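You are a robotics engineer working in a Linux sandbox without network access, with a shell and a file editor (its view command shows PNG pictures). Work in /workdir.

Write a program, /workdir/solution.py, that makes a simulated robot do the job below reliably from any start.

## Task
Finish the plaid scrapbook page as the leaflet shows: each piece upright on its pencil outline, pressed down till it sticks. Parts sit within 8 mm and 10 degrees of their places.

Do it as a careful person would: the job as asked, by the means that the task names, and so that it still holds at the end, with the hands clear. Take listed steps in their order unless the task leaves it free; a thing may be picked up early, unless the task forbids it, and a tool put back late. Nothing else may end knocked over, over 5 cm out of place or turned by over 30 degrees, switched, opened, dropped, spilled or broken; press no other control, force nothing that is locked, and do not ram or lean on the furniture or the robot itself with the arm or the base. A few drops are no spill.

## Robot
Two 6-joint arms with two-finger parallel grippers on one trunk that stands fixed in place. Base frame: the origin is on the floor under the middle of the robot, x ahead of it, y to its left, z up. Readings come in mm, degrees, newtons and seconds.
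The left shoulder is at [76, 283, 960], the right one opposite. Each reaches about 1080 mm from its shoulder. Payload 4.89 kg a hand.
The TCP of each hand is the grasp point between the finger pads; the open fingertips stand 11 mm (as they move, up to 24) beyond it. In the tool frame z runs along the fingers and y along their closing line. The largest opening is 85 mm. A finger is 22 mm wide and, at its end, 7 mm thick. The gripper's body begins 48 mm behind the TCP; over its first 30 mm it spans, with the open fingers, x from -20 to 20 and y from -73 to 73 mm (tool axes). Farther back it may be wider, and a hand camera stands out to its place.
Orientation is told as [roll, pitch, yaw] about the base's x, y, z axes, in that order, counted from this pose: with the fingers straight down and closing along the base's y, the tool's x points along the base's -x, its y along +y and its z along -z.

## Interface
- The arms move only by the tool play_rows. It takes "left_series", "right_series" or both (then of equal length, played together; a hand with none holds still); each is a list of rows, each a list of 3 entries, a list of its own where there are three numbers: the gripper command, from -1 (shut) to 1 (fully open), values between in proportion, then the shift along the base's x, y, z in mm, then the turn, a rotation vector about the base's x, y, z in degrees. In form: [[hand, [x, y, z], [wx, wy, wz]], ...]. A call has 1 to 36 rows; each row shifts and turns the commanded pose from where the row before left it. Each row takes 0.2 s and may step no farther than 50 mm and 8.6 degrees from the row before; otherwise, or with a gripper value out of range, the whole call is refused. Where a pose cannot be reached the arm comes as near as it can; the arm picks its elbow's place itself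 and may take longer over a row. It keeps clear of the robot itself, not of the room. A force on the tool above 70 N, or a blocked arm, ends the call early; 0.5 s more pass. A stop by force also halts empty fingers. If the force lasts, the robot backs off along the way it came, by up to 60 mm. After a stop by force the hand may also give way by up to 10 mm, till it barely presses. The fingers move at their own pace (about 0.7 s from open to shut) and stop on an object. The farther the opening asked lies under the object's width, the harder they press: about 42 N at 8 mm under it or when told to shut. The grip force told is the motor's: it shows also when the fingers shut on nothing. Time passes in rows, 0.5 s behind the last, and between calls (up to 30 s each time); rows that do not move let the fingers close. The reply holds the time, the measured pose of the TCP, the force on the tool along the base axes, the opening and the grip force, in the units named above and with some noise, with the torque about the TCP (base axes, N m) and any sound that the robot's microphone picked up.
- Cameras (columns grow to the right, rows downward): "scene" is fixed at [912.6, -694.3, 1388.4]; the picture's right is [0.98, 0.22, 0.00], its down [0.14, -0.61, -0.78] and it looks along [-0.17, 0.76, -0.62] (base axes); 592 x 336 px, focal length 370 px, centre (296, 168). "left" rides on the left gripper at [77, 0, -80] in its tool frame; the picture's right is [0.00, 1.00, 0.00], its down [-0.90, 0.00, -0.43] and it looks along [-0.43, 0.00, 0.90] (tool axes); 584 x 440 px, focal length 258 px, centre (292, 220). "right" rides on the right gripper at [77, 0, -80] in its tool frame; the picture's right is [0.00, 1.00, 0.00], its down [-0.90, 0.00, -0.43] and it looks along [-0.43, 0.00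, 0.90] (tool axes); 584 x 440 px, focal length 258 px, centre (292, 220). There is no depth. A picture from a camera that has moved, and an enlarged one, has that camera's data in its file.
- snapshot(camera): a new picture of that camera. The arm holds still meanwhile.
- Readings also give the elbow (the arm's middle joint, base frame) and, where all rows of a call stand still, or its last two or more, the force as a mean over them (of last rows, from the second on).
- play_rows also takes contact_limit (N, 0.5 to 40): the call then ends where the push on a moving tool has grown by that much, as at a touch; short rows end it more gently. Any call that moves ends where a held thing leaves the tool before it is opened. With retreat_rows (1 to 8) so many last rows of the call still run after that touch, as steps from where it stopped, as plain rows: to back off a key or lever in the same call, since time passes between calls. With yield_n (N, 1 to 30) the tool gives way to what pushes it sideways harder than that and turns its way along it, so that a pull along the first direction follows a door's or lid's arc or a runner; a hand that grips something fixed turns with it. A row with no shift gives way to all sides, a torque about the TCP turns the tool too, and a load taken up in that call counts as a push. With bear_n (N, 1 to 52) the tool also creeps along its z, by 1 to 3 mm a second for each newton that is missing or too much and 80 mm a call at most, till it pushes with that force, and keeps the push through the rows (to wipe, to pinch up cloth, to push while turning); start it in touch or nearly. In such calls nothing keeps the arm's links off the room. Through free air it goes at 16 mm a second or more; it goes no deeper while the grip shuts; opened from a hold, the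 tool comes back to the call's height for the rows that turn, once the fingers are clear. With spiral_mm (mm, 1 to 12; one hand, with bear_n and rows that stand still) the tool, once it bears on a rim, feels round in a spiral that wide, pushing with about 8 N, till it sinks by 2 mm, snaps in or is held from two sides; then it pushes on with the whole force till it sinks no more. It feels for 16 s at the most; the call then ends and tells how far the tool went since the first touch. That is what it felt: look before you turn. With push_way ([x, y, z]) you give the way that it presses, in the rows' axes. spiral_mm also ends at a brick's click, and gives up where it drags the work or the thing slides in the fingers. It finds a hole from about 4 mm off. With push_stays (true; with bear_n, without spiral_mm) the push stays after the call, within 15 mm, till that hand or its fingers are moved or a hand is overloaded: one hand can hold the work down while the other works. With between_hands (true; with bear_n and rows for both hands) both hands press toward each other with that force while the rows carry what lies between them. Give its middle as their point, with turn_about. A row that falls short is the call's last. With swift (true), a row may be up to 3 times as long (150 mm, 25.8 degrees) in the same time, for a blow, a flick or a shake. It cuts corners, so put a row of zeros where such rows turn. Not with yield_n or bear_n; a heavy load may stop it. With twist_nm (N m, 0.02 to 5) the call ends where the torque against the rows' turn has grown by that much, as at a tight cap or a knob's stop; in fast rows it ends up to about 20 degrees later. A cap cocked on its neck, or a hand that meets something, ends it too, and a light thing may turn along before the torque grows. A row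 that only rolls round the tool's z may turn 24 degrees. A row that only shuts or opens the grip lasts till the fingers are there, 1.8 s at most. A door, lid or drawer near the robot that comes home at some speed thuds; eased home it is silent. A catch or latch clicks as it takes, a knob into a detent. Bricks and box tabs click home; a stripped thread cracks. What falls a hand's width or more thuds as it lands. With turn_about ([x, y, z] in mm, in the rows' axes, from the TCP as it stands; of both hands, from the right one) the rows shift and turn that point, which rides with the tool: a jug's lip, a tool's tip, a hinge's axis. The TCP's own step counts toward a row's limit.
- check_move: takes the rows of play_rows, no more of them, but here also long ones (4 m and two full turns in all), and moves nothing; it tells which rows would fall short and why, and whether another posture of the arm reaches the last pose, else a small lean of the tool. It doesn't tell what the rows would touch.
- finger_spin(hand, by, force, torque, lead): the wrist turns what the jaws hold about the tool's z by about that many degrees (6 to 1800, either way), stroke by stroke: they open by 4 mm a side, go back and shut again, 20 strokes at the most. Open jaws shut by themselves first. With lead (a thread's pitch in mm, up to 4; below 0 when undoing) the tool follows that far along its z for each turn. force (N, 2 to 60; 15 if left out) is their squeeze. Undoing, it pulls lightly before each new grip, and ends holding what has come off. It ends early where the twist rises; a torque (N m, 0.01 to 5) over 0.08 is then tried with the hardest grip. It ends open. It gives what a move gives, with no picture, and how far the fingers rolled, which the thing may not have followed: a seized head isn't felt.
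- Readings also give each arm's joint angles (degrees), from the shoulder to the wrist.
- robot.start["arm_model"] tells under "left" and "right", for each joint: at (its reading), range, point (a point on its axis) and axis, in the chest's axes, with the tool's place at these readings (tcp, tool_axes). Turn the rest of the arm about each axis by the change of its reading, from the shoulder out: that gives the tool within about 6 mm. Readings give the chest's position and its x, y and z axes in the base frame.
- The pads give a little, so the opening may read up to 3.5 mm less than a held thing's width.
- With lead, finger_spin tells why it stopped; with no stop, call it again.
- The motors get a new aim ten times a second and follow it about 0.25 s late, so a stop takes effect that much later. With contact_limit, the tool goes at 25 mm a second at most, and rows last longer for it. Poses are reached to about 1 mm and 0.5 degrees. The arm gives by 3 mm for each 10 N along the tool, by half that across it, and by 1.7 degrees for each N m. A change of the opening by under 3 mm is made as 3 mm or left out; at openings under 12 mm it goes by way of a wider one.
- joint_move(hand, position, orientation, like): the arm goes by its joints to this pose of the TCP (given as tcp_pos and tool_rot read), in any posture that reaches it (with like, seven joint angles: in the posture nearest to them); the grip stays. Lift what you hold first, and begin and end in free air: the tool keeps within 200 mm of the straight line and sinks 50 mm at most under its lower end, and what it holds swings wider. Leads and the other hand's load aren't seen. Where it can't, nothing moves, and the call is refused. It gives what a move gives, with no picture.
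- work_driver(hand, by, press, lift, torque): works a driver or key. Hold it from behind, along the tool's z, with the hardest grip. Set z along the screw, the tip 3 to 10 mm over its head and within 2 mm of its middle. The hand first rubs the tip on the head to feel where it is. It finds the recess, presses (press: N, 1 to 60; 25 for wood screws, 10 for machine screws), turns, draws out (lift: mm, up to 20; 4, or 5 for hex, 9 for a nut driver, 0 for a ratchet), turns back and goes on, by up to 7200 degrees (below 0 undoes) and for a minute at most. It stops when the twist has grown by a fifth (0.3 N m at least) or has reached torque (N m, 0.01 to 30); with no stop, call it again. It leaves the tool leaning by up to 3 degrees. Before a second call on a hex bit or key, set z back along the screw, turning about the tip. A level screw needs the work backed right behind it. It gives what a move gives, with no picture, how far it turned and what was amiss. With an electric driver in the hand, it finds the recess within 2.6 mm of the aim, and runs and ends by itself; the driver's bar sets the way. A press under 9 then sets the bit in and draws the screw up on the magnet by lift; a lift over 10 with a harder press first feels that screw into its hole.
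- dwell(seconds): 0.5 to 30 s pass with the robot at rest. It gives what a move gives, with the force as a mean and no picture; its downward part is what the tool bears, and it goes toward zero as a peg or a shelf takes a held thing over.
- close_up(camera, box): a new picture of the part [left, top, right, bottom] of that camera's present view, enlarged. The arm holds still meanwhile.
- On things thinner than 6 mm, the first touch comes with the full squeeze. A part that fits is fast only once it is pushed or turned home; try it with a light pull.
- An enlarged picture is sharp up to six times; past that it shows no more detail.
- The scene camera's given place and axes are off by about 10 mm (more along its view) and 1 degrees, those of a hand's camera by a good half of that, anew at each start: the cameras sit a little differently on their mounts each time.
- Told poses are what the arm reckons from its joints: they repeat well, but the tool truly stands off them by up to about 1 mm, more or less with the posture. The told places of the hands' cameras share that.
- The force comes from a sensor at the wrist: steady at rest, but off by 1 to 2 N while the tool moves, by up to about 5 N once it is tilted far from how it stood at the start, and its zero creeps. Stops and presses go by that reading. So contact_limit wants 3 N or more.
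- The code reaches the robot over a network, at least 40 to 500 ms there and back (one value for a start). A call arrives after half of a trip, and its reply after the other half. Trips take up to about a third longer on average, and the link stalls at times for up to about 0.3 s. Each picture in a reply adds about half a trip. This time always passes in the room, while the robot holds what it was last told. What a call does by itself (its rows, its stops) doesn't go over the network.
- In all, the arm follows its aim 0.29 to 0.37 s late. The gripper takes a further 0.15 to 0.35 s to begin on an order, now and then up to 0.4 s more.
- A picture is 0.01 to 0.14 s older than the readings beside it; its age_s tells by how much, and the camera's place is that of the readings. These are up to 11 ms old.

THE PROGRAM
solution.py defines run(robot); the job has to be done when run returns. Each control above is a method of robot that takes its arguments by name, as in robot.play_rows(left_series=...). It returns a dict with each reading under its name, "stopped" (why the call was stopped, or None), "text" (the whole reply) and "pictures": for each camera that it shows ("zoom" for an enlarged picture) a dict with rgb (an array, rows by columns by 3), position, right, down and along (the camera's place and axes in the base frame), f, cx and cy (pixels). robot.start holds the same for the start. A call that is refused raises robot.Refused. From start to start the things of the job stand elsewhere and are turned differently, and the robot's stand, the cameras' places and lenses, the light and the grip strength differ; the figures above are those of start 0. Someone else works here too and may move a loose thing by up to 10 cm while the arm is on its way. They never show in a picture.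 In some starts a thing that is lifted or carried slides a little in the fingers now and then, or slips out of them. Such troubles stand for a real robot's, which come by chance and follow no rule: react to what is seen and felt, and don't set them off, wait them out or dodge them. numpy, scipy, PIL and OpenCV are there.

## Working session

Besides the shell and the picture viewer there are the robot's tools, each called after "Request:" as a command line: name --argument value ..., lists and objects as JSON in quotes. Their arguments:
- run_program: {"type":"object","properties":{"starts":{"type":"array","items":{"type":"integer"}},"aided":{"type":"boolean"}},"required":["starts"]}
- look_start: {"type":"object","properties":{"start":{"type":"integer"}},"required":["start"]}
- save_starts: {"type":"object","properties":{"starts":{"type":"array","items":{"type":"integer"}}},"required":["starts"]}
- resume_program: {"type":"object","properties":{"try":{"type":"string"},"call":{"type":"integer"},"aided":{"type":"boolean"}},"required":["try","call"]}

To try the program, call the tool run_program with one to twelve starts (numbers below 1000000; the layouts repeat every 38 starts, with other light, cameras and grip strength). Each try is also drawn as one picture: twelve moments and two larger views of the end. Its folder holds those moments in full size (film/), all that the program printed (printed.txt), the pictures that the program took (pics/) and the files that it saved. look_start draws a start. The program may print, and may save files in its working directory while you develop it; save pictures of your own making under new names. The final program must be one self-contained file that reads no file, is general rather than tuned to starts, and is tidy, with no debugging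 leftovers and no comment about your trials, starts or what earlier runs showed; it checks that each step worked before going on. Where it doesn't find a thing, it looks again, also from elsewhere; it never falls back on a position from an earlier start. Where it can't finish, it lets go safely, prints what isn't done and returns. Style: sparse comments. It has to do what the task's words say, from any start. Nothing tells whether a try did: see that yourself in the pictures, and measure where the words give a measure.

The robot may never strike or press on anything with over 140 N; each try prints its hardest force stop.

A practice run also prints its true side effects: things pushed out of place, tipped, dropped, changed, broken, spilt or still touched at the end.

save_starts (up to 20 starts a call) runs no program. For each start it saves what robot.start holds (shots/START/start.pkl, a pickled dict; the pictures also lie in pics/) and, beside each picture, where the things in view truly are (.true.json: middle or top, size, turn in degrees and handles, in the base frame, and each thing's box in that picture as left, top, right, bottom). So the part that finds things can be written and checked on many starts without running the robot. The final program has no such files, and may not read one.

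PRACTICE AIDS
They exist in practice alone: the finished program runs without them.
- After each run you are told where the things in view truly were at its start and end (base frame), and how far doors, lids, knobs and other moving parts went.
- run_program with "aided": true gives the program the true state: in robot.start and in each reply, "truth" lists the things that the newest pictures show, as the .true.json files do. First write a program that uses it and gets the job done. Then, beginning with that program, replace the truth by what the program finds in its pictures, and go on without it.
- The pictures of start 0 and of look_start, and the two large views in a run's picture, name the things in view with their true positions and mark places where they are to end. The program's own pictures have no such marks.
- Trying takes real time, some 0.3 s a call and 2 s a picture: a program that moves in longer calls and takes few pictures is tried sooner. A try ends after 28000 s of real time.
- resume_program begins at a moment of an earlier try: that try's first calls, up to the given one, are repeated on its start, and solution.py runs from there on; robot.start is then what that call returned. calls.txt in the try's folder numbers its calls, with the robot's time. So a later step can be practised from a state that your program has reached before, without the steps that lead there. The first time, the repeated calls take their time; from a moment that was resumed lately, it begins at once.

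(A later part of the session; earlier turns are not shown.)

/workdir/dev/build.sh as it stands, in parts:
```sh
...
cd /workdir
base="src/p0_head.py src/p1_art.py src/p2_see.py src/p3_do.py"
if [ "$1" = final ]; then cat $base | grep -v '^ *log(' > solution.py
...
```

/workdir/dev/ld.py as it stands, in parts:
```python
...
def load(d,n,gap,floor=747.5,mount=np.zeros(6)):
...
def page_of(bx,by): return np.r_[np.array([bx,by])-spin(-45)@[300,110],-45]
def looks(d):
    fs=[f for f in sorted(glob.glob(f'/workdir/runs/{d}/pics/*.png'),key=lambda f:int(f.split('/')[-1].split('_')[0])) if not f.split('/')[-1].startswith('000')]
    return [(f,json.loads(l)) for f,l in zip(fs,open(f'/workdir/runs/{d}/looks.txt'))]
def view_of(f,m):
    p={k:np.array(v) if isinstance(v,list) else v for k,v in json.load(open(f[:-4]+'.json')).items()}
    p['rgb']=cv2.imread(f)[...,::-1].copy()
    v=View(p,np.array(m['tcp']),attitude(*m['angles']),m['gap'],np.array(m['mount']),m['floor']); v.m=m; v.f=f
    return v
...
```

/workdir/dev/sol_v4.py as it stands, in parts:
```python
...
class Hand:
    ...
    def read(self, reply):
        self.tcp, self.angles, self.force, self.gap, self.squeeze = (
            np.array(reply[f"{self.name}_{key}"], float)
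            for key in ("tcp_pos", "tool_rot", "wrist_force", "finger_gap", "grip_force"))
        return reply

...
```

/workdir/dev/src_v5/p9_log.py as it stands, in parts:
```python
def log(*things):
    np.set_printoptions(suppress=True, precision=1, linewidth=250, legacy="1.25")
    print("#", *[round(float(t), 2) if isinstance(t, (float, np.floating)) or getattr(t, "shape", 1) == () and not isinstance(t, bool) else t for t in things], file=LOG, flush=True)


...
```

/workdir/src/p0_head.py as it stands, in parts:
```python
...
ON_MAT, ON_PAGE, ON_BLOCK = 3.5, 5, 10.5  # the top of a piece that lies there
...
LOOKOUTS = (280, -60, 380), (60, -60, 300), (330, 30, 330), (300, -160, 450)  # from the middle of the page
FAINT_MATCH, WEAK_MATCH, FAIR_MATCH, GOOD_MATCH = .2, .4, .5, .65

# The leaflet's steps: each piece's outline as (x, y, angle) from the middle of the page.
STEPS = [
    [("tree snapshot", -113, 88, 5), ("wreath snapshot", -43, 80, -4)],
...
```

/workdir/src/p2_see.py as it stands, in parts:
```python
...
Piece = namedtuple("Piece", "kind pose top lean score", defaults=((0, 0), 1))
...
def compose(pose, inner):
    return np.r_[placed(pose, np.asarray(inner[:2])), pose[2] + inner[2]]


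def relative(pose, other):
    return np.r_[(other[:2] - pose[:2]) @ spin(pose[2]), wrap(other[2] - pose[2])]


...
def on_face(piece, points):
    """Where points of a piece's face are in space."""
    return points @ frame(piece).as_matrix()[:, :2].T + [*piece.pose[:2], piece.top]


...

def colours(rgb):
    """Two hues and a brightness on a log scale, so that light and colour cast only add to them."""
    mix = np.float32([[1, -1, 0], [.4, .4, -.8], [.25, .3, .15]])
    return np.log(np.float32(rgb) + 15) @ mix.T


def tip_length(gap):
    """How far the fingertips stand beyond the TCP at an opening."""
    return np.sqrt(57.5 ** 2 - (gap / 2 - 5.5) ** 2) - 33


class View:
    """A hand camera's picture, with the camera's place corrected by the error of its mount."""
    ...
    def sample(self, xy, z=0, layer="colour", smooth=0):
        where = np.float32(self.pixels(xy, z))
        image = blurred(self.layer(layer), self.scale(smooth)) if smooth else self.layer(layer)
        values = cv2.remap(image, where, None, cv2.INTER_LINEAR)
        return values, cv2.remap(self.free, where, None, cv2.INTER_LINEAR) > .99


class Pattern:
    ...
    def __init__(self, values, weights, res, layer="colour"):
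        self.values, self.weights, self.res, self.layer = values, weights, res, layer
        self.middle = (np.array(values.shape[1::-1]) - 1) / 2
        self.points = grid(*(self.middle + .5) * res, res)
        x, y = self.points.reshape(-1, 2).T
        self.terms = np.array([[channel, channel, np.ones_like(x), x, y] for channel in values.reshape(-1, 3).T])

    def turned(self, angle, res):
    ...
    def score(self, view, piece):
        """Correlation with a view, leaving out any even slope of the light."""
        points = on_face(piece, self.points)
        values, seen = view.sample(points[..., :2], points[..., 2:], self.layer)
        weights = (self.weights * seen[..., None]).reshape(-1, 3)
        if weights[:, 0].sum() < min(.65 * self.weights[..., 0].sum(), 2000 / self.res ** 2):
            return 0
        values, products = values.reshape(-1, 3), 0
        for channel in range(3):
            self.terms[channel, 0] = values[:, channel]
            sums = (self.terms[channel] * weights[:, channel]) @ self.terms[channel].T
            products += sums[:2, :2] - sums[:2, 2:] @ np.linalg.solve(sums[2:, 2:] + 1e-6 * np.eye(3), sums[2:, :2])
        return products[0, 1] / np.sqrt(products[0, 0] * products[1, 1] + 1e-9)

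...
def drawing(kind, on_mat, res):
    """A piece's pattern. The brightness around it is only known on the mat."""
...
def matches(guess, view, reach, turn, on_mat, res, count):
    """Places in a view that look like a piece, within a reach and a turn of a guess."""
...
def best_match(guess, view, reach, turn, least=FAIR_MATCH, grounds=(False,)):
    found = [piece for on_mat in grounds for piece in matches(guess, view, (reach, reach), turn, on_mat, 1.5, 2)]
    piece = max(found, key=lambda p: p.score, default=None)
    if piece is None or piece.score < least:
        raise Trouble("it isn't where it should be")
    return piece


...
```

```bash
cd /workdir && cp dev/sol_v7.py solution.py; ls runs | tail -2; grep -v "^# look" runs/052_start306/log.txt | head -24 | cut -c1-230; echo; grep -v "^# look" runs/052_start300/log.txt | grep -E "survey|tag|right|page|held|lying" | cut -c1-330 | head -90; ls shots | paste -sd' '
```

```text
052_start300
052_start306
# survey letter J 0.91 [334  19   0]; disc 0.90 [330 -86   0]; disc 0.89 [397 -86   0]; bauble 0.88 [-270  104    0]; striped ornament 0.87 [-270    0    0]; letter L 0.87 [399  19   0]; letter U 0.86 [205  19   0]; bow 0.86 [-201
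# tree snapshot left (0, 8, 0, 57.0, 0, 0, 4.0, 0) 73.0 seen 0.84 [-370.2   74.2   -0. ] [-0.3 -0.6 -0. ]
# grip 56.7 16.6 low 0.53 [0.1 0.4 0.2]
# page 0.94 [-0.4 -0.8 -0.1]
# held 0.79 [ 0.1 -0.1  0.1]
# down 1.31 [-0.2  0.3 -0.2] False
# page 0.95 [0.1 0.2 0.1]
# lying 0.84 [0.1 0.1 0.1]
# press [-0.2  0.1 25. ] 4.42
# wreath snapshot left (0, 10, 0, 57.0, 0, 0, 4.0, 0) 73.0 seen 0.85 [-370.1  -70.4   -0.1] [-0.4 -1.   0. ]
# grip 57.3 19.2 low 0.73 [-0.7 -0.1  1.1]
# page 0.93 [-0.   0.1 -0.1]
# held 0.82 [-0.6 -1.   0.6]
# down 1.4 [-0.1 -0.3  0.6] False
# page 0.95 [0.2 0.2 0.1]
# lying 0.86 [-0.3  0.3 -0. ]
# press [ 0.4  0.7 23.1] 4.59
# bell left (0, -19, 0, 42.0, 0, 0, 4.0, 0) 58.0 seen 0.92 [-270.  -105.8    0.5] [ 0.4 -1.5  0.1]
# grip 42.0 19.0 low -0.2 [-0.2  0.   0.4]
# page 0.94 [ 0.6 -0.1 -0.1]
# held 0.89 [ 0.1 -0.  -1.1]
# down 1.92 [-0.1  0.1  0.4] False
# page 0.94 [-0.  -0.1  0.1]
# lying 0.92 [-0.2  0.7 -0.5]

# survey striped ornament 0.91 [-270    0    0]; bauble 0.91 [-270  104    0]; bow 0.89 [-200 -100    0]; bow 0.88 [-200    0    0]; letter J 0.88 [335  20   0]; disc 0.86 [398 -85   0]; bow 0.85 [-200   99   -1]; letter L 0.85 [400  20   0]; wreath snapshot 0.85 [-370  -70    0]; disc 0.85 [330 -85   0]; letter Y 0.83 [270  20 
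# sighted tag 0.57 [234.9 -85.4  -0.1]
# page 0.96 [-0.1 -0.1 -0. ]
# held 0.82 [-0.6 -1.2 -0.1]
# page 0.96 [-0.3 -0.5  0.1]
# lying 0.86 [ 0.5  0.8 -0.2]
# page 0.94 [ 0.2  0.3 -0. ]
# held 0.85 [-0.2 -0.1 -0.1]
# page 0.96 [-0.6 -0.1  0. ]
# lying 0.88 [ 0.4  0.  -0.1]
# page 0.95 [ 0.1  0.3 -0. ]
# held 0.9 [ 0.8 -0.6 -0.6]
# page 0.97 [0.  0.1 0. ]
# lying 0.93 [0.4 0.8 0. ]
# page 0.96 [ 0.  -0.1 -0. ]
# held 0.93 [ 0.3 -0.3  0.4]
# page 0.95 [-0.1  0.1 -0. ]
# lying 0.96 [0.2 0.5 0.2]
# page 0.96 [ 0.1 -0.2  0. ]
# held 0.94 [ 0.1 -0.9 -0.4]
# page 0.97 [ 0.4 -0.   0. ]
# lying 0.96 [0.  0.7 0.2]
# page 0.95 [0.1 0.2 0. ]
# held 0.95 [ 0.5 -1.1  0.4]
# page 0.96 [ 0.1 -0.3 -0.1]
# lying 0.95 [-0.5 -0.  -0.1]
# page 0.97 [ 0.1  0.1 -0. ]
# held 0.94 [0.6 0.2 0.8]
# page 0.97 [-0.  -0.1 -0. ]
# lying 0.95 [-0.3  2.2 -0.8]
# bow right (0, 3, 0, 38.0, 0, 0, 4.0, 0) 54.0 seen 0.96 [-199.8 -100.5   -0.1] [ 0.3 -0.4  0. ]
# STOP stopped in row 9 (right hand): the held thing left the tool; the commanded pose is now the measured one
# sighted tag 0.4 [235.  -86.2  -0.2]
# bow right (0, 0, 90, 21.262714264854672, 180, 0, 4.631541050189383, -3.448237093770826) 33.34 seen 0.95 [-173.5 -107.8   -0.5] [ 0.3 -0.   0.1]
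# page 0.85 [ 0.2  0.2 -0.1]
# held 0.93 [-1.6  0.6  0.3]
# page 0.78 [ 0.  -0.1  0.1]
# lying 0.96 [ 0.5 -1.  -1. ]
# banner right (-25, 0, 90, 26.0, 0, 15, 4.0, 0) 42.0 seen 0.78 [299.6 109.2  -0.3] [ 0.3 -0.4 -0.3]
# page 0.87 [-0.2 -0.1 -0. ]
# held 0.77 [ 0.6 -0.4  0.8]
# page 0.86 [ 0.   0.1 -0. ]
# lying 0.81 [-0.4 -0.1  0.1]
# letter L right (0, 0, 90, 38.0, 0, 15, 4.0, 0) 54.0 seen 0.96 [399.9  19.7   0.5] [ 0.5 -0.4  0.2]
# page 0.88 [-0.1  0.2  0. ]
# held 0.94 [-1.1 -0.6  0.6]
# page 0.81 [ 0.2 -0.2 -0. ]
# lying 0.95 [ 0.1  0.  -0. ]
# letter Y right (0, 0, 90, 38.0, 180, 0, 4.0, 0) 54.0 seen 0.94 [269.7  20.1  -0.2] [ 0.1  0.2 -0.1]
# page 0.85 [ 0.   0.5 -0. ]
# held 0.9 [ 0.2 -0.3 -0.4]
# page 0.84 [-0.1 -0.1  0.1]
# lying 0.92 [ 0.  -0.3  0.3]
# letter U right (0, 0, 90, 38.0, 180, 0, 4.0, 0) 54.0 seen 0.94 [205.2  19.5   0.2] [ 0.3  0.2 -0.2]
# page 0.87 [ 0.7 -0.2 -0.1]
# held 0.87 [-0.7 -0.1  0. ]
# page 0.87 [-0.2 -0.1  0.1]
# lying 0.94 [-0.3 -0.   0.5]
# letter J right (0, 0, 90, 38.0, 180, 0, 4.0, 0) 54.0 seen 0.98 [334.   20.1  -0.3] [-0.1  0.5 -0.2]
# page 0.85 [0.6 0.5 0.1]
# held 0.93 [-0.4 -0.1 -0.3]
# page 0.88 [-0.3 -0.4 -0.1]
# lying 0.96 [0.2 0.3 0.3]
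# TROUBLE tag it wasn't found where a hand can take it
# sighted tag 0.41 [234.6 -86.3  -0.9]
# TROUBLE tag it wasn't found where a hand can take it
# sighted tag 0.53 [234.6 -85.9  -0.1]
# TROUBLE tag it wasn't found where a hand can take it
# sighted tag 0.48 [234.7 -85.6  -0.4]
# sighted tag 0.4 [  85.5 -246.4   89.7]
# TROUBLE tag it wasn't found where a hand can take it
# sighted tag 0.54 [234.3 -85.2  -0.2]
# measured tag 0.66 [ 788.2 -272.5  -45. ] 10.28 [-0.  -0.7]
# tag right (0, 0, 90, 44.0, 180, 0, 4.0, 0) 60.0 seen 0.87 [234.1 -85.3  -0.2] [-0.1  0.1 -0.1]
# STOP stopped in row 17 (right hand): the held thing left the tool; the commanded pose is now the measured one
# TROUBLE tag it slipped out of the fingers
# sighted tag 0.82 [ -89.9 -101.5    2. ]
# measured tag 0.76 [549.7 -57.6 -42.7] 5.22 [-0.2  0.3]
# tag right (-18, 0, 90, 44.0, 0, 0, 4.0, 0) 60.0 seen 0.67 [ -86.5 -102.5    2.3] [ 0.1 -0.5  0.1]
# page 0.83 [ 0.2  0.2 -0.2]
# held 0.48 [ 0.2 -0.8  0.8]
# page 0.81 [-0.   0.3  0. ]
# lying 0.66 [ 0.6 -0.1 -0.1]
# review tag [(0.63, array([0. , 0.4, 0.2]))]
# disc right (0, 0, 0, 34.0, 0, 0, 4.0, 0) 50.0 seen 0.96 [328.6 -86.6   0. ] [-0.3 -0.3  0.1]
# page 0.75 [-1.1  0.5 -0. ]
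# held 0.93 [ 0.9  0.6 -0.7]
# page 0.76 [ 0.2 -0.1 -0. ]
# lying 0.94 [ 0.3 -0.2 -0. ]
# disc right (0, 0, 0, 34.0, 0, 0, 4.0, 0) 50.0 seen 0.96 [397.6 -86.7   0.2] [-0.1 -0.2 -0. ]
0 1 10 11 12 13 14 15 16 17 18 19 2 20 21 22 23 24 25 26 27 28 29 3 30 31 32 33 34 35 36 37 4 5 6 7 8 9
```

```bash
cd /workdir && sed -n 79,86p runs/051_start306/calls.txt; sed -n 104,112p runs/051_start306/calls.txt; sed -n 129,136p runs/051_start306/calls.txt; cat > solution.py <<'E'
def run(robot):
    print(robot.start["text"][:900])
    g = robot.start["left_finger_gap"]
    r = robot.dwell(seconds=1)
    print({k: r[k] for k in ("left_tcp_pos", "left_finger_gap", "left_grip_force", "left_wrist_force")})
    robot.snapshot(camera="left")
E
```

```text
79 169.0 s snapshot
80 171.0 s play_rows
81 171.1 s snapshot
82 176.8 s play_rows
83 176.9 s snapshot
84 178.9 s play_rows
85 180.7 s play_rows
86 183.2 s play_rows
104 219.6 s snapshot
105 221.4 s play_rows
106 223.2 s play_rows
107 225.7 s play_rows
108 231.4 s play_rows
109 231.5 s snapshot
110 233.1 s play_rows
111 234.7 s play_rows
112 236.0 s play_rows
129 266.2 s play_rows
130 267.5 s play_rows
131 269.5 s play_rows
132 269.6 s snapshot
133 271.9 s play_rows
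134 273.9 s play_rows
135 275.8 s play_rows
136 277.1 s play_rows
```

Request:
resume_program --try "051_start306" --call 82

```text
start 306: the program ran to its end; ended at 179 s after 2 calls; force stops 0; side effects: none; picture: runs/053_start306/film.png
truly, at the start (base frame, mm): chipboard bauble middle [566.0, 360.0, 755.0], turned -45.0 degrees; striped ornament middle [492.0, 286.0, 755.0], turned -45.0 degrees; chipboard bell middle [417.0, 212.0, 755.0], turned -45.0 degrees; chipboard bow middle [611.0, 307.0, 755.0], turned -45.0 degrees; chipboard bow middle [541.0, 237.0, 755.0], turned -45.0 degrees; chipboard bow middle [470.0, 166.0, 755.0], turned -45.0 degrees; matted snapshot middle [474.0, 410.0, 755.0], turned -45.0 degrees; matted snapshot middle [371.0, 308.0, 755.0], turned -45.0 degrees; title banner middle [972.0, -39.0, 755.0], turned -45.0 degrees; letter j tile middle [933.0, -127.0, 755.0], turned -45.0 degrees; letter u tile middle [841.0, -35.0, 755.0], turned -45.0 degrees; letter l tile middle [979.0, -173.0, 755.0], turned -45.0 degrees; letter y tile middle [887.0, -81.0, 755.0], turned -45.0 degrees; date tag middle [788.0, -131.0, 755.0], turned -45.0 degrees; snowflake disc middle [856.0, -198.0, 755.0], turned -45.0 degrees; snowflake disc middle [904.0, -246.0, 755.0], turned -45.0 degrees
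truly, at the end (base frame, mm): chipboard bauble middle [566.0, 360.0, 755.0], turned -45.0 degrees; striped ornament middle [492.0, 286.0, 755.0], turned -45.0 degrees; chipboard bell middle [417.0, 212.0, 755.0], turned -45.0 degrees; chipboard bow middle [611.0, 307.0, 755.0], turned -45.0 degrees; chipboard bow middle [541.0, 237.0, 755.0], turned -45.0 degrees; chipboard bow middle [470.0, 166.0, 755.0], turned -45.0 degrees; matted snapshot middle [666.0, 238.0, 751.0], turned -40.0 degrees; matted snapshot middle [372.0, 307.0, 755.0], turned -45.0 degrees; title banner middle [972.0, -39.0, 755.0], turned -45.0 degrees; letter j tile middle [933.0, -127.0, 755.0], turned -45.0 degrees; letter u tile middle [841.0, -35.0, 755.0], turned -45.0 degrees; letter l tile middle [979.0, -173.0, 755.0], turned -45.0 degrees; letter y tile middle [887.0, -81.0, 755.0], turned -45.0 degrees; date tag middle [788.0, -131.0, 755.0], turned -45.0 degrees; snowflake disc middle [856.0, -198.0, 755.0], turned -45.0 degrees; snowflake disc middle [904.0, -246.0, 755.0], turned -45.0 degrees
time_s: 176.8
left_tcp_pos: [387.7, 325.3, 814.6]
left_tool_rot: [-0.1, 0.1, -135.1]
left_wrist_force: [0.2, -0.1, 0.1]
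left_mean force: [0.15, -0.06, 0.23]
left_moment: [0.02, 0.02, -0.01]
left_finger_gap: 72.9
left_grip_force: 0.0
left_joint angles: [-6.9, 0.0, 0.0, 147.0, 147.0, 90.1, -142.0]
left_elbow: [61.1, 413.0, 1385.0]
right_tcp_pos: [400.1, -330.0, 1100.3]
right_tool_rot: [-0.3, -0.1, 0.2]
right_wrist_force: [0.5, -0.1, 0.2]
right_mean force: [0.39, -0.12, -0.2]
right_moment: [0.01, 0.07, 0.0]
right_finger_gap: 85.2
right_grip_force: 0.1
right_joint angles: [-7.3, -23.1, 0.0, 114.4, 91.4, 90.3, -7.6]
right_elbow: [-104.0, -392.0, 1351.0]
left joints allow a turn about the tool's z of: [30.0, -310.0]
chest position: [0.0, -0.0, 960.1]
chest axes: [[1.0, 0.0, 0.0], [0.0, 1.0, 0.0], [0.0, 0.0, 1.0]]
{'left_tcp_pos': [387.8, 325.3, 814.6], 'left_finger_gap': 72.9, 'left_grip_force': 0.1, 'left_wrist_force': [0.2, -0.1, 0.0]}
```

```bash
cd /workdir && cp dev/sol_v7.py solution.py
```

```text
(no output)
```

Request:
save_starts --starts '[400,401,402,403,404,405,406,407,408,409,410,411,412,413,414,415,416,417,418,419]'

```text
shots/400: start.pkl, pics/000_scene.true.json, pics/000_right.true.json, pics/000_left.true.json
shots/401: start.pkl, pics/000_scene.true.json, pics/000_right.true.json, pics/000_left.true.json
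shots/402: start.pkl, pics/000_scene.true.json, pics/000_right.true.json, pics/000_left.true.json
shots/403: start.pkl, pics/000_scene.true.json, pics/000_right.true.json, pics/000_left.true.json
shots/404: start.pkl, pics/000_scene.true.json, pics/000_right.true.json, pics/000_left.true.json
shots/405: start.pkl, pics/000_scene.true.json, pics/000_right.true.json, pics/000_left.true.json
shots/406: start.pkl, pics/000_scene.true.json, pics/000_right.true.json, pics/000_left.true.json
shots/407: start.pkl, pics/000_scene.true.json, pics/000_right.true.json, pics/000_left.true.json
shots/408: start.pkl, pics/000_scene.true.json, pics/000_right.true.json, pics/000_left.true.json
shots/409: start.pkl, pics/000_scene.true.json, pics/000_right.true.json, pics/000_left.true.json
shots/410: start.pkl, pics/000_scene.true.json, pics/000_right.true.json, pics/000_left.true.json
shots/411: start.pkl, pics/000_scene.true.json, pics/000_right.true.json, pics/000_left.true.json
shots/412: start.pkl, pics/000_scene.true.json, pics/000_right.true.json, pics/000_left.true.json
shots/413: start.pkl, pics/000_scene.true.json, pics/000_right.true.json, pics/000_left.true.json
shots/414: start.pkl, pics/000_scene.true.json, pics/000_right.true.json, pics/000_left.true.json
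shots/415: start.pkl, pics/000_scene.true.json, pics/000_right.true.json, pics/000_left.true.json
shots/416: start.pkl, pics/000_scene.true.json, pics/000_right.true.json, pics/000_left.true.json
shots/417: start.pkl, pics/000_scene.true.json, pics/000_right.true.json, pics/000_left.true.json
shots/418: start.pkl, pics/000_scene.true.json, pics/000_right.true.json, pics/000_left.true.json
shots/419: start.pkl, pics/000_scene.true.json, pics/000_right.true.json, pics/000_left.true.json
```

Request:
save_starts --starts '[420,421,422,423,424,425,426,427,428,429,430,431,432,433,434,435,436,437,438,439]'

```text
shots/420: start.pkl, pics/000_scene.true.json, pics/000_right.true.json, pics/000_left.true.json
shots/421: start.pkl, pics/000_scene.true.json, pics/000_right.true.json, pics/000_left.true.json
shots/422: start.pkl, pics/000_scene.true.json, pics/000_right.true.json, pics/000_left.true.json
shots/423: start.pkl, pics/000_scene.true.json, pics/000_right.true.json, pics/000_left.true.json
shots/424: start.pkl, pics/000_scene.true.json, pics/000_right.true.json, pics/000_left.true.json
shots/425: start.pkl, pics/000_scene.true.json, pics/000_right.true.json, pics/000_left.true.json
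shots/426: start.pkl, pics/000_scene.true.json, pics/000_right.true.json, pics/000_left.true.json
shots/427: start.pkl, pics/000_scene.true.json, pics/000_right.true.json, pics/000_left.true.json
shots/428: start.pkl, pics/000_scene.true.json, pics/000_right.true.json, pics/000_left.true.json
shots/429: start.pkl, pics/000_scene.true.json, pics/000_right.true.json, pics/000_left.true.json
shots/430: start.pkl, pics/000_scene.true.json, pics/000_right.true.json, pics/000_left.true.json
shots/431: start.pkl, pics/000_scene.true.json, pics/000_right.true.json, pics/000_left.true.json
shots/432: start.pkl, pics/000_scene.true.json, pics/000_right.true.json, pics/000_left.true.json
shots/433: start.pkl, pics/000_scene.true.json, pics/000_right.true.json, pics/000_left.true.json
shots/434: start.pkl, pics/000_scene.true.json, pics/000_right.true.json, pics/000_left.true.json
shots/435: start.pkl, pics/000_scene.true.json, pics/000_right.true.json, pics/000_left.true.json
shots/436: start.pkl, pics/000_scene.true.json, pics/000_right.true.json, pics/000_left.true.json
shots/437: start.pkl, pics/000_scene.true.json, pics/000_right.true.json, pics/000_left.true.json
shots/438: start.pkl, pics/000_scene.true.json, pics/000_right.true.json, pics/000_left.true.json
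shots/439: start.pkl, pics/000_scene.true.json, pics/000_right.true.json, pics/000_left.true.json
```

```bash
cd /workdir && cat > solution.py <<'E'
def run(robot):
    print(robot.start["text"][:420])
    r = robot.dwell(seconds=1)
    print({k: r[k] for k in ("left_tcp_pos", "left_finger_gap", "left_grip_force", "left_wrist_force")})
    robot.snapshot(camera="left")
E
python3 - <<'E'
import glob,cv2,numpy as np,json
rows={}
for d in glob.glob('shots/*')+glob.glob('runs/*_start*'):
    s=int(d.split('/')[-1].split('start')[-1])
    if s in rows: continue
    try: ims=[cv2.imread(f'{d}/pics/000_{c}.png') for c in ('left','right')]
    except: continue
    if any(i is None for i in ims) or (d.startswith('runs') and not open(d+'/calls.txt').readline().startswith('1 ')): continue
    rows[s]=[(np.percentile(i[:280].mean(2),50),np.percentile(i[:280].mean(2),95),(i[:280].min(2)>248).mean()) for i in ims]
for k,name in enumerate(('left','right')):
    o=sorted(rows,key=lambda s:-rows[s][k][0])
    print(name,len(o),'bright:',[(s,int(rows[s][k][0]),round(float(rows[s][k][2]),2)) for s in o[:9]]); print('   dark:',[(s,int(rows[s][k][0]),int(rows[s][k][1])) for s in o[-7:]], 'median',rows[o[len(o)//2]][k][0])
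    o=sorted(rows,key=lambda s:-rows[s][k][2]); print('   clipped:',[(s,round(float(rows[s][k][2]),2)) for s in o[:12]])
E
```

```text
left 110 bright: [(21, 216, 0.12), (422, 207, 0.0), (39, 201, 0.02), (9, 199, 0.03), (301, 186, 0.08), (431, 186, 0.0), (5, 184, 0.0), (35, 182, 0.0), (201, 179, 0.0)]
   dark: [(310, 118, 215), (408, 118, 174), (209, 118, 206), (306, 117, 201), (19, 116, 209), (419, 114, 205), (203, 114, 204)] median 143.66666666666666
   clipped: [(31, 0.14), (434, 0.12), (21, 0.12), (20, 0.11), (0, 0.09), (301, 0.08), (36, 0.04), (426, 0.04), (26, 0.03), (9, 0.03), (2, 0.03), (414, 0.03)]
right 110 bright: [(300, 233, 0.31), (3, 163, 0.12), (420, 159, 0.09), (21, 155, 0.11), (200, 155, 0.07), (37, 155, 0.02), (430, 155, 0.01), (0, 151, 0.05), (210, 151, 0.15)]
   dark: [(438, 113, 206), (404, 112, 218), (402, 112, 206), (17, 110, 218), (1, 109, 204), (24, 106, 177), (35, 95, 182)] median 127.33333333333333
   clipped: [(300, 0.31), (210, 0.15), (3, 0.12), (21, 0.11), (420, 0.09), (200, 0.07), (27, 0.07), (407, 0.06), (428, 0.05), (433, 0.05), (36, 0.05), (0, 0.05)][ WARN:0@3.051] global loadsave.cpp:275 findDecoder imread_('runs/048_start205/pics/000_left.png'): can't open/read file: check file path/integrity
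[ WARN:0@3.051] global loadsave.cpp:275 findDecoder imread_('runs/048_start205/pics/000_right.png'): can't open/read file: check file path/integrity
[ WARN:0@3.807] global loadsave.cpp:275 findDecoder imread_('runs/047_start205/pics/000_left.png'): can't open/read file: check file path/integrity
[ WARN:0@3.808] global loadsave.cpp:275 findDecoder imread_('runs/047_start205/pics/000_right.png'): can't open/read file: check file path/integrity
```

Request:
resume_program --try "051_start306" --call 86

```text
start 306: the program ran to its end; ended at 185 s after 2 calls; force stops 0; side effects: lay green snap is still touched; picture: runs/056_start306/film.png
truly, at the start (base frame, mm): chipboard bauble middle [566.0, 360.0, 755.0], turned -45.0 degrees; striped ornament middle [492.0, 286.0, 755.0], turned -45.0 degrees; chipboard bell middle [417.0, 212.0, 755.0], turned -45.0 degrees; chipboard bow middle [611.0, 307.0, 755.0], turned -45.0 degrees; chipboard bow middle [541.0, 237.0, 755.0], turned -45.0 degrees; chipboard bow middle [470.0, 166.0, 755.0], turned -45.0 degrees; matted snapshot middle [474.0, 410.0, 755.0], turned -45.0 degrees; matted snapshot middle [371.0, 308.0, 755.0], turned -45.0 degrees; title banner middle [972.0, -39.0, 755.0], turned -45.0 degrees; letter j tile middle [933.0, -127.0, 755.0], turned -45.0 degrees; letter u tile middle [841.0, -35.0, 755.0], turned -45.0 degrees; letter l tile middle [979.0, -173.0, 755.0], turned -45.0 degrees; letter y tile middle [887.0, -81.0, 755.0], turned -45.0 degrees; date tag middle [788.0, -131.0, 755.0], turned -45.0 degrees; snowflake disc middle [856.0, -198.0, 755.0], turned -45.0 degrees; snowflake disc middle [904.0, -246.0, 755.0], turned -45.0 degrees
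truly, at the end (base frame, mm): chipboard bauble middle [566.0, 360.0, 755.0], turned -45.0 degrees; striped ornament middle [492.0, 286.0, 755.0], turned -45.0 degrees; chipboard bell middle [417.0, 212.0, 755.0], turned -45.0 degrees; chipboard bow middle [611.0, 307.0, 755.0], turned -45.0 degrees; chipboard bow middle [541.0, 237.0, 755.0], turned -45.0 degrees; chipboard bow middle [470.0, 166.0, 755.0], turned -45.0 degrees; matted snapshot middle [666.0, 238.0, 751.0], turned -40.0 degrees; matted snapshot middle [373.0, 305.0, 756.0], turned -46.0 degrees; title banner middle [972.0, -39.0, 755.0], turned -45.0 degrees; letter j tile middle [933.0, -127.0, 755.0], turned -45.0 degrees; letter u tile middle [841.0, -35.0, 755.0], turned -45.0 degrees; letter l tile middle [979.0, -173.0, 755.0], turned -45.0 degrees; letter y tile middle [887.0, -81.0, 755.0], turned -45.0 degrees; date tag middle [788.0, -131.0, 755.0], turned -45.0 degrees; snowflake disc middle [856.0, -198.0, 755.0], turned -45.0 degrees; snowflake disc middle [904.0, -246.0, 755.0], turned -45.0 degrees
time_s: 183.2
left_tcp_pos: [388.8, 326.4, 778.4]
left_tool_rot: [0.1, -0.5, -135.2]
left_wrist_force: [-0.8, 1.6, 2.5]
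left_mean force: [-0.55, 0.42, 2.37]
left_moment: [-0.09, 0.05, -0.02]
left_finger_gap: 47.7
left_grip_force: 1.4
left_joint angles: [-7.5, 8.1, 0.0, 148.5, 156.3, 89.7, -142.7]
left_elbow: [120.1, 421.0, 1381.0]
right_tcp_pos: [400.1, -330.1, 1100.3]
right_tool_rot: [-0.3, -0.1, 0.2]
right_wrist_fo
{'left_tcp_pos': [388.7, 326.5, 778.1], 'left_finger_gap': 52.8, 'left_grip_force': 0.6, 'left_wrist_force': [-0.5, 0.0, 2.8]}
```

```bash
cd /workdir && cp dev/sol_v7.py solution.py; ls runs/054_start306/pics
```

```text
ls: cannot access 'runs/054_start306/pics': No such file or directory
```

```bash
cd /workdir && cat > solution.py <<'E'
def run(robot):
    t = robot.start["text"]
    print(t[:t.index("right_tcp_pos")], robot.start["stopped"], t[t.index("chest axes"):])
E
```

```text
(no output)
```

Request:
resume_program --try "051_start306" --call 85

```text
start 306: the program ran to its end; ended at 181 s after 0 calls; force stops 0; side effects: none; picture: runs/057_start306/film.png
truly, at the start (base frame, mm): chipboard bauble middle [566.0, 360.0, 755.0], turned -45.0 degrees; striped ornament middle [492.0, 286.0, 755.0], turned -45.0 degrees; chipboard bell middle [417.0, 212.0, 755.0], turned -45.0 degrees; chipboard bow middle [611.0, 307.0, 755.0], turned -45.0 degrees; chipboard bow middle [541.0, 237.0, 755.0], turned -45.0 degrees; chipboard bow middle [470.0, 166.0, 755.0], turned -45.0 degrees; matted snapshot middle [474.0, 410.0, 755.0], turned -45.0 degrees; matted snapshot middle [371.0, 308.0, 755.0], turned -45.0 degrees; title banner middle [972.0, -39.0, 755.0], turned -45.0 degrees; letter j tile middle [933.0, -127.0, 755.0], turned -45.0 degrees; letter u tile middle [841.0, -35.0, 755.0], turned -45.0 degrees; letter l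 tile middle [979.0, -173.0, 755.0], turned -45.0 degrees; letter y tile middle [887.0, -81.0, 755.0], turned -45.0 degrees; date tag middle [788.0, -131.0, 755.0], turned -45.0 degrees; snowflake disc middle [856.0, -198.0, 755.0], turned -45.0 degrees; snowflake disc middle [904.0, -246.0, 755.0], turned -45.0 degrees
truly, at the end (base frame, mm): chipboard bauble middle [566.0, 360.0, 755.0], turned -45.0 degrees; striped ornament middle [492.0, 286.0, 755.0], turned -45.0 degrees; chipboard bell middle [417.0, 212.0, 755.0], turned -45.0 degrees; chipboard bow middle [611.0, 307.0, 755.0], turned -45.0 degrees; chipboard bow middle [541.0, 237.0, 755.0], turned -45.0 degrees; chipboard bow middle [470.0, 166.0, 755.0], turned -45.0 degrees; matted snapshot middle [666.0, 238.0, 751.0], turned -40.0 degrees; matted snapshot middle [372.0, 307.0, 755.0], turned -45.0 degrees; title banner middle [972.0, -39.0, 755.0], turned -45.0 degrees; letter j tile middle [933.0, -127.0, 755.0], turned -45.0 degrees; letter u tile middle [841.0, -35.0, 755.0], turned -45.0 degrees; letter l tile middle [979.0, -173.0, 755.0], turned -45.0 degrees; letter y tile middle [887.0, -81.0, 755.0], turned -45.0 degrees; date tag middle [788.0, -131.0, 755.0], turned -45.0 degrees; snowflake disc middle [856.0, -198.0, 755.0], turned -45.0 degrees; snowflake disc middle [904.0, -246.0, 755.0], turned -45.0 degrees
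time_s: 180.7
left_tcp_pos: [388.8, 325.4, 775.3]
left_tool_rot: [-0.1, 0.1, -135.1]
left_wrist_force: [0.2, -0.2, 0.3]
left_moment: [0.04, 0.04, 0.01]
left_finger_gap: 72.9
left_grip_force: 0.1
left_joint angles: [-6.9, 8.9, 0.0, 148.8, 157.7, 90.1, -142.0]
left_elbow: [126.1, 421.1, 1380.0]
 None chest axes: [[1.0, 0.0, 0.0], [0.0, 1.0, 0.0], [0.0, 0.0, 1.0]]
```

Request:
resume_program --try "051_start306" --call 84

```text
start 306: the program ran to its end; ended at 179 s after 0 calls; force stops 0; side effects: none; picture: runs/058_start306/film.png
truly, at the start (base frame, mm): chipboard bauble middle [566.0, 360.0, 755.0], turned -45.0 degrees; striped ornament middle [492.0, 286.0, 755.0], turned -45.0 degrees; chipboard bell middle [417.0, 212.0, 755.0], turned -45.0 degrees; chipboard bow middle [611.0, 307.0, 755.0], turned -45.0 degrees; chipboard bow middle [541.0, 237.0, 755.0], turned -45.0 degrees; chipboard bow middle [470.0, 166.0, 755.0], turned -45.0 degrees; matted snapshot middle [474.0, 410.0, 755.0], turned -45.0 degrees; matted snapshot middle [371.0, 308.0, 755.0], turned -45.0 degrees; title banner middle [972.0, -39.0, 755.0], turned -45.0 degrees; letter j tile middle [933.0, -127.0, 755.0], turned -45.0 degrees; letter u tile middle [841.0, -35.0, 755.0], turned -45.0 degrees; letter l tile middle [979.0, -173.0, 755.0], turned -45.0 degrees; letter y tile middle [887.0, -81.0, 755.0], turned -45.0 degrees; date tag middle [788.0, -131.0, 755.0], turned -45.0 degrees; snowflake disc middle [856.0, -198.0, 755.0], turned -45.0 degrees; snowflake disc middle [904.0, -246.0, 755.0], turned -45.0 degrees
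truly, at the end (base frame, mm): chipboard bauble middle [566.0, 360.0, 755.0], turned -45.0 degrees; striped ornament middle [492.0, 286.0, 755.0], turned -45.0 degrees; chipboard bell middle [417.0, 212.0, 755.0], turned -45.0 degrees; chipboard bow middle [611.0, 307.0, 755.0], turned -45.0 degrees; chipboard bow middle [541.0, 237.0, 755.0], turned -45.0 degrees; chipboard bow middle [470.0, 166.0, 755.0], turned -45.0 degrees; matted snapshot middle [666.0, 238.0, 751.0], turned -40.0 degrees; matted snapshot middle [372.0, 307.0, 755.0], turned -45.0 degrees; title banner middle [972.0, -39.0, 755.0], turned -45.0 degrees; letter j tile middle [933.0, -127.0, 755.0], turned -45.0 degrees; letter u tile middle [841.0, -35.0, 755.0], turned -45.0 degrees; letter l tile middle [979.0, -173.0, 755.0], turned -45.0 degrees; letter y tile middle [887.0, -81.0, 755.0], turned -45.0 degrees; date tag middle [788.0, -131.0, 755.0], turned -45.0 degrees; snowflake disc middle [856.0, -198.0, 755.0], turned -45.0 degrees; snowflake disc middle [904.0, -246.0, 755.0], turned -45.0 degrees
time_s: 178.9
left_tcp_pos: [389.7, 325.8, 783.8]
left_tool_rot: [-0.1, 0.1, -135.1]
left_wrist_force: [-0.1, 0.7, 1.4]
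left_moment: [-0.11, -0.01, 0.0]
left_finger_gap: 72.9
left_grip_force: 0.1
left_joint angles: [-7.0, 7.0, 0.0, 148.3, 155.3, 90.1, -142.0]
left_elbow: [112.1, 419.1, 1382.0]
 None chest axes: [[1.0, 0.0, 0.0], [0.0, 1.0, 0.0], [0.0, 0.0, 1.0]]
```

```bash
cd /workdir && cp dev/sol_v7.py solution.py; sed -n 18,24p runs/052_start306/looks.txt | cut -c1-130; grep -o '"floor.*' runs/052_start306/looks.txt | sort | uniq -c; sed -n 54,92p runs/051_start306/calls.txt | paste -sd' '; echo; sed -n 54,92p runs/052_start306/calls.txt | paste -sd' '
```

```text
{"n": 18, "hand": "left", "tcp": [479.2, 416.3, 814.8], "angles": [0.0, 0.3, 45.0], "gap": 73.2, "mount": [1.6111971845939161, -3.
{"n": 19, "hand": "left", "tcp": [670.4, 244.0, 777.1], "angles": [0.0, 0.1, 50.0], "gap": 56.7, "mount": [1.6111971845939161, -3.
{"n": 20, "hand": "left", "tcp": [670.3, 244.1, 804.3], "angles": [0.0, 0.0, 50.0], "gap": 61.2, "mount": [1.6111971845939161, -3.
{"n": 21, "hand": "left", "tcp": [379.5, 314.9, 814.3], "angles": [0.3, 0.1, 45.0], "gap": 73.5, "mount": [1.6111971845939161, -3.
{"n": 22, "hand": "left", "tcp": [715.5, 189.0, 777.4], "angles": [0.0, 0.2, 41.2], "gap": 57.3, "mount": [1.6111971845939161, -3.
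{"n": 23, "hand": "left", "tcp": [716.4, 189.4, 804.7], "angles": [-0.1, -0.3, 40.7], "gap": 61.2, "mount": [1.6111971845939161, -
{"n": 24, "hand": "left", "tcp": [403.9, 199.8, 817.0], "angles": [0.1, 0.2, 45.2], "gap": 57.9, "mount": [1.6111971845939161, -3.
     23 "floor": 747.5549581872195}
     28 "floor": 748.3294495693325}
      1 "floor": 750.0}
     14 "floor": 750.3970653201391}
54 122.8 s play_rows 55 124.7 s play_rows 56 124.8 s snapshot 57 127.1 s play_rows 58 128.8 s play_rows 59 130.8 s play_rows 60 132.2 s play_rows 61 134.9 s play_rows 62 135.1 s snapshot 63 137.2 s play_rows 64 139.1 s play_rows 65 140.9 s play_rows 66 143.3 s play_rows 67 144.7 s play_rows 68 147.8 s play_rows 69 147.9 s snapshot 70 150.6 s play_rows 71 150.7 s snapshot 72 155.1 s play_rows 73 158.6 s play_rows 74 158.7 s snapshot 75 164.2 s play_rows 76 166.8 s play_rows 77 166.9 s snapshot 78 168.9 s play_rows 79 169.0 s snapshot 80 171.0 s play_rows 81 171.1 s snapshot 82 176.8 s play_rows 83 176.9 s snapshot 84 178.9 s play_rows 85 180.7 s play_rows 86 183.2 s play_rows 87 184.9 s play_rows 88 186.3 s play_rows 89 192.0 s play_rows 90 192.1 s snapshot 91 194.8 s play_rows 92 194.9 s snapshot

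54 126.7 s play_rows 55 128.7 s play_rows 56 128.7 s snapshot 57 131.2 s play_rows 58 132.9 s play_rows 59 134.9 s play_rows 60 136.4 s play_rows 61 139.1 s play_rows 62 139.2 s snapshot 63 141.1 s play_rows 64 143.0 s play_rows 65 144.8 s play_rows 66 150.3 s play_rows 67 150.4 s snapshot 68 152.0 s play_rows 69 153.7 s play_rows 70 155.0 s play_rows 71 157.0 s play_rows 72 157.1 s snapshot 73 159.6 s play_rows 74 161.3 s play_rows 75 163.3 s play_rows 76 164.6 s play_rows 77 167.5 s play_rows 78 167.5 s snapshot 79 169.4 s play_rows 80 171.3 s play_rows 81 173.1 s play_rows 82 178.8 s play_rows 83 178.9 s snapshot 84 180.4 s play_rows 85 182.1 s play_rows 86 183.6 s play_rows 87 185.6 s play_rows 88 185.7 s snapshot 89 188.0 s play_rows 90 190.0 s play_rows 91 191.9 s play_rows 92 193.2 s play_rows
```

```bash
cd /workdir && python3 - <<'E'
import glob,json,re,numpy as np
fl={'left':[],'right':[]}; lows=[]; tips=[]; per=[]
for f in sorted(glob.glob('runs/*/looks.txt')):
    L=[json.loads(l) for l in open(f)]
    if len(L)<60: continue
    for h in fl:
        m=[x['floor'] for x in L[16:] if x['hand']==h]
        if m: fl[h].append(m[-1])
    t=open(f.replace('looks','log')).read()
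    lows+=[float(x) for x in re.findall(r'low (-?[\d.]+)',t)]
    per+=[(float(g),float(s),float(l)) for g,s,l in re.findall(r'grip ([\d.]+) ([\d.]+) low (-?[\d.]+)',t)]
for h in fl: print(h,len(fl[h]),np.round(np.percentile(fl[h],[0,5,25,50,75,95,100]),2))
print('low',len(lows),np.round(np.percentile(lows,[0,1,5,25,50,75,95,99,100]),2),np.std(lows))
for f in sorted(glob.glob('runs/051_start306/pics/*left.json')):
    p=json.load(open(f)); z=p['position'][2]-80
    if 810<z<820: print(f[-13:],round(z,1),end='; ')
E
sed -n 20,48p runs/051_start306/calls.txt | paste -sd' '; grep -rn -i "bite\|BITE" dev/sol_v4.py dev/sol_v1.py | head
```

```text
left 49 [747.01 747.12 747.2  747.46 747.65 748.05 748.33]
right 50 [746.35 747.   747.42 747.53 747.8  748.35 748.74]
low 462 [-5.56 -1.06 -0.77 -0.42 -0.11  0.15  0.57  0.74  0.91] 0.5255178098231982
034_left.json 819.8; 059_left.json 814.3; 079_left.json 814.4; 104_left.json 814.3; 129_left.json 814.4; 150_left.json 817.2; 168_left.json 816.9; 185_left.json 817.5; 203_left.json 818.6; 220_left.json 817.4; 230_left.json 812.6; 237_left.json 817.1; 20 34.0 s play_rows 21 38.3 s play_rows 22 41.5 s play_rows 23 41.5 s snapshot 24 45.1 s play_rows 25 45.2 s snapshot 26 47.4 s play_rows 27 47.5 s snapshot 28 53.2 s play_rows 29 53.3 s snapshot 30 55.7 s play_rows 31 55.8 s snapshot 32 57.9 s play_rows 33 58.0 s snapshot 34 61.6 s play_rows 35 61.7 s snapshot 36 64.6 s play_rows 37 67.2 s play_rows 38 68.5 s play_rows 39 72.2 s play_rows 40 72.3 s snapshot 41 85.6 s play_rows 42 89.1 s play_rows 43 89.2 s snapshot 44 105.1 s play_rows 45 107.7 s play_rows 46 107.7 s snapshot 47 109.6 s play_rows 48 111.6 s play_rows
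```

```bash
cd /workdir && rm -rf dev/src_v7 && cp -r src dev/src_v7 && python3 - <<'E'
p='src/p2_see.py'; s=open(p).read()
old=s[s.index("def colours(rgb):"):s.index("def tip_length(")]
new='''def colours(rgb):
    """Two hues and a brightness on a log scale, so that light and colour cast only add to them."""
    return np.log(np.float32(rgb) + BLACK) @ MIX.T


def exposed_like(model, values, weights):
    """Colours made as bright as the seen ones, and washed out where that saturates a camera."""
    gain = np.average((values - model) @ UNMIX[2], weights=weights + 1e-6)
    return np.minimum(model @ UNMIX.T + gain, np.log(255 + BLACK)) @ MIX.T


'''
s=s.replace(old,new)
old="""        values, products = values.reshape(-1, 3), 0
        for channel in range(3):
            self.terms[channel, 0] = values[:, channel]
"""
new="""        values, model, products = values.reshape(-1, 3), self.values.reshape(-1, 3), 0
        if self.layer == "colour":
            model = exposed_like(model, values, weights[:, 2])
        self.terms[:, 0], self.terms[:, 1] = values.T, model.T
        for channel in range(3):
"""
assert old in s
s=s.replace(old,new)
old="""        self.terms = np.array([[channel, channel, np.ones_like(x), x, y] for channel in values.reshape(-1, 3).T])
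"""
new="""        self.terms = np.array([[0 * x, 0 * x, np.ones_like(x), x, y]] * 3)
"""
assert old in s
s=s.replace(old,new)
open(p,'w').write(s)
p='src/p0_head.py'; s=open(p).read()
s=s.replace("GOOD_MATCH = .2, .4, .5, .65\n","GOOD_MATCH = .2, .4, .5, .65\nBLACK, MIX = 15, np.float32([[1, -1, 0], [.4, .4, -.8], [.25, .3, .15]])\nUNMIX = np.linalg.inv(MIX)\n")
open(p,'w').write(s)
E
cat > dev/t19.py <<'E'
import sys,time; sys.path.insert(0,'/workdir/dev')
from ld import *
import ld
G=ld.__dict__; new=G['exposed_like']; old=lambda m,v,w:m
d='052_start300'; L=looks(d); page=page_of(972,-180)
home=Piece('tag',compose(page,[235,-85,0]),ON_BLOCK); ban=Piece('banner',compose(page,[300,110,0]),ON_BLOCK)
laid=Piece('tag',compose(page,[-86.5,-103.5,3]),ON_PAGE); lb=Piece('banner',compose(page,[-76,10,0]),ON_PAGE)
for n in range(16,len(L)+1):
    f,m=L[n-1]
    if m['hand']!='right': continue
    v=view_of(f,m); out=[]
    for name,g,gr in (('tag home',home,(True,False)),('banner home',ban,(True,False)),('tag laid',laid,(False,)),('banner laid',lb,(False,))):
        r=[]
        for fn in old,new:
            G['exposed_like']=fn
            for on in gr:
                fs=matches(g,v,(8,8),10,on,1.5,1); r.append(max([p.score for p in fs],default=0))
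        if max(r)>.35: out.append(f"{name} {np.round(r[:len(gr)],2)} -> {np.round(r[len(gr):],2)}")
    if out and (n%2 or n>len(L)-22): print(n,int(v.position[2]),' | '.join(out))
E
python3 dev/t19.py
```

```text
17 375 tag home [0.51 0.46] -> [0.62 0.75] | banner home [0.69 0.72] -> [0.66 0.71]
21 161 tag home [0.75 0.84] -> [0.75 0.84]
23 296 tag home [0.58 0.58] -> [0.66 0.8 ] | banner home [0.39 0.3 ] -> [0.35 0.3 ]
51 315 tag home [0.47 0.43] -> [0.57 0.76]
57 161 tag home [0.63 0.69] -> [0.65 0.8 ]
59 159 tag home [0.39 0.32] -> [0.59 0.76]
63 326 tag home [0.53 0.5 ] -> [0.6  0.73] | banner home [0.72 0.77] -> [0.69 0.76]
69 315 tag home [0.22 0.24] -> [0.44 0.25]
71 127 banner laid [0.49] -> [0.49]
77 108 banner laid [0.88] -> [0.88]
85 315 tag home [0.27 0.25] -> [0.46 0.24] | banner laid [0.66] -> [0.65]
89 161 tag home [0.72 0.8 ] -> [0.73 0.8 ]
91 296 tag home [0.51 0.49] -> [0.61 0.77] | banner laid [0.6] -> [0.6]
95 445 banner home [0.34 0.35] -> [0.31 0.33]
99 376 tag home [0.53 0.48] -> [0.66 0.76] | banner laid [0.56] -> [0.56]
101 161 tag home [0.73 0.81] -> [0.73 0.81]
103 295 tag home [0.56 0.56] -> [0.65 0.79] | banner laid [0.66] -> [0.65]
111 375 tag home [0.48 0.42] -> [0.6  0.74] | banner laid [0.45] -> [0.45]
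113 161 tag home [0.72 0.8 ] -> [0.72 0.8 ]
115 295 tag home [0.51 0.48] -> [0.61 0.78] | banner laid [0.61] -> [0.61]
125 376 tag home [0.28 0.19] -> [0.49 0.19]
128 296 tag home [0.54 0.53] -> [0.63 0.78] | banner laid [0.63] -> [0.64]
129 159 tag home [0.68 0.78] -> [0.69 0.82]
130 161 tag home [0.73 0.81] -> [0.73 0.81]
131 160 tag home [0.45 0.38] -> [0.62 0.79]
132 145 tag home [0.81 0.87] -> [0.81 0.87]
133 316 tag laid [0.65] -> [0.71] | banner laid [0.67] -> [0.66]
134 375 tag laid [0.27] -> [0.61]
136 160 tag laid [0.82] -> [0.81] | banner laid [0.88] -> [0.88]
137 161 tag laid [0.82] -> [0.82] | banner laid [0.79] -> [0.8]
138 161 tag laid [0.65] -> [0.74]
139 144 tag laid [0.67] -> [0.65] | banner laid [0.78] -> [0.81]
140 106 tag laid [0.4] -> [0.4]
141 133 tag laid [0.66] -> [0.63] | banner laid [0.76] -> [0.8]
142 316 tag laid [0.63] -> [0.68] | banner laid [0.66] -> [0.65]
149 315 tag laid [0.6] -> [0.67] | banner laid [0.65] -> [0.63]
```

```bash
cd /workdir && cat > dev/t20.py <<'E'
import sys,time; sys.path.insert(0,'/workdir/dev')
from ld import *
import ld
G=ld.__dict__; new=G['exposed_like']; old=lambda m,v,w:m
d='052_start300'; L=looks(d); page=page_of(972,-180)
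ims=[]
for n in 139,140,141:
    f,m=L[n-1]; v=view_of(f,m); ims.append(v.picture['rgb'].copy())
    top=5 if n!=140 else 13
    g=Piece('tag',compose(page,[-86.5,-103.5,3]),top)
    for fn in old,new:
        G['exposed_like']=fn
        p=best_match(g,v,15,30,0); print(n,p.score,relative(page,p.pose))
    pts=on_face(p,drawing('tag',False,1).points); val,seen=v.sample(pts[...,:2],pts[...,2:])
    D=drawing('tag',False,1); mod=new(D.values.reshape(-1,3),val.reshape(-1,3),(D.weights[...,2]*seen).ravel()).reshape(val.shape)
    rgb=lambda c:np.uint8(np.clip(np.exp(c@UNMIX.T)-15,0,255))
    ims.append(cv2.resize(np.vstack([rgb(val)*seen[...,None],rgb(mod)]),(400,440),interpolation=cv2.INTER_NEAREST))
cv2.imwrite('pics/a.png',np.vstack([np.hstack(ims[i:i+2]) for i in (0,2,4)])[...,::-1])
E
python3 dev/t20.py
```

```text
139 0.6723162356769615 [ -85.16 -102.58    2.31]
139 0.6542368393953737 [ -85.18 -102.57    2.31]
140 0.48316028796725313 [ -86.69 -106.32    3.69]
140 0.500046598963978 [ -86.69 -106.27    3.72]
141 0.6568071251356757 [ -86.16 -105.4     2.73]
141 0.6322438808008032 [ -86.15 -105.37    2.69]
```

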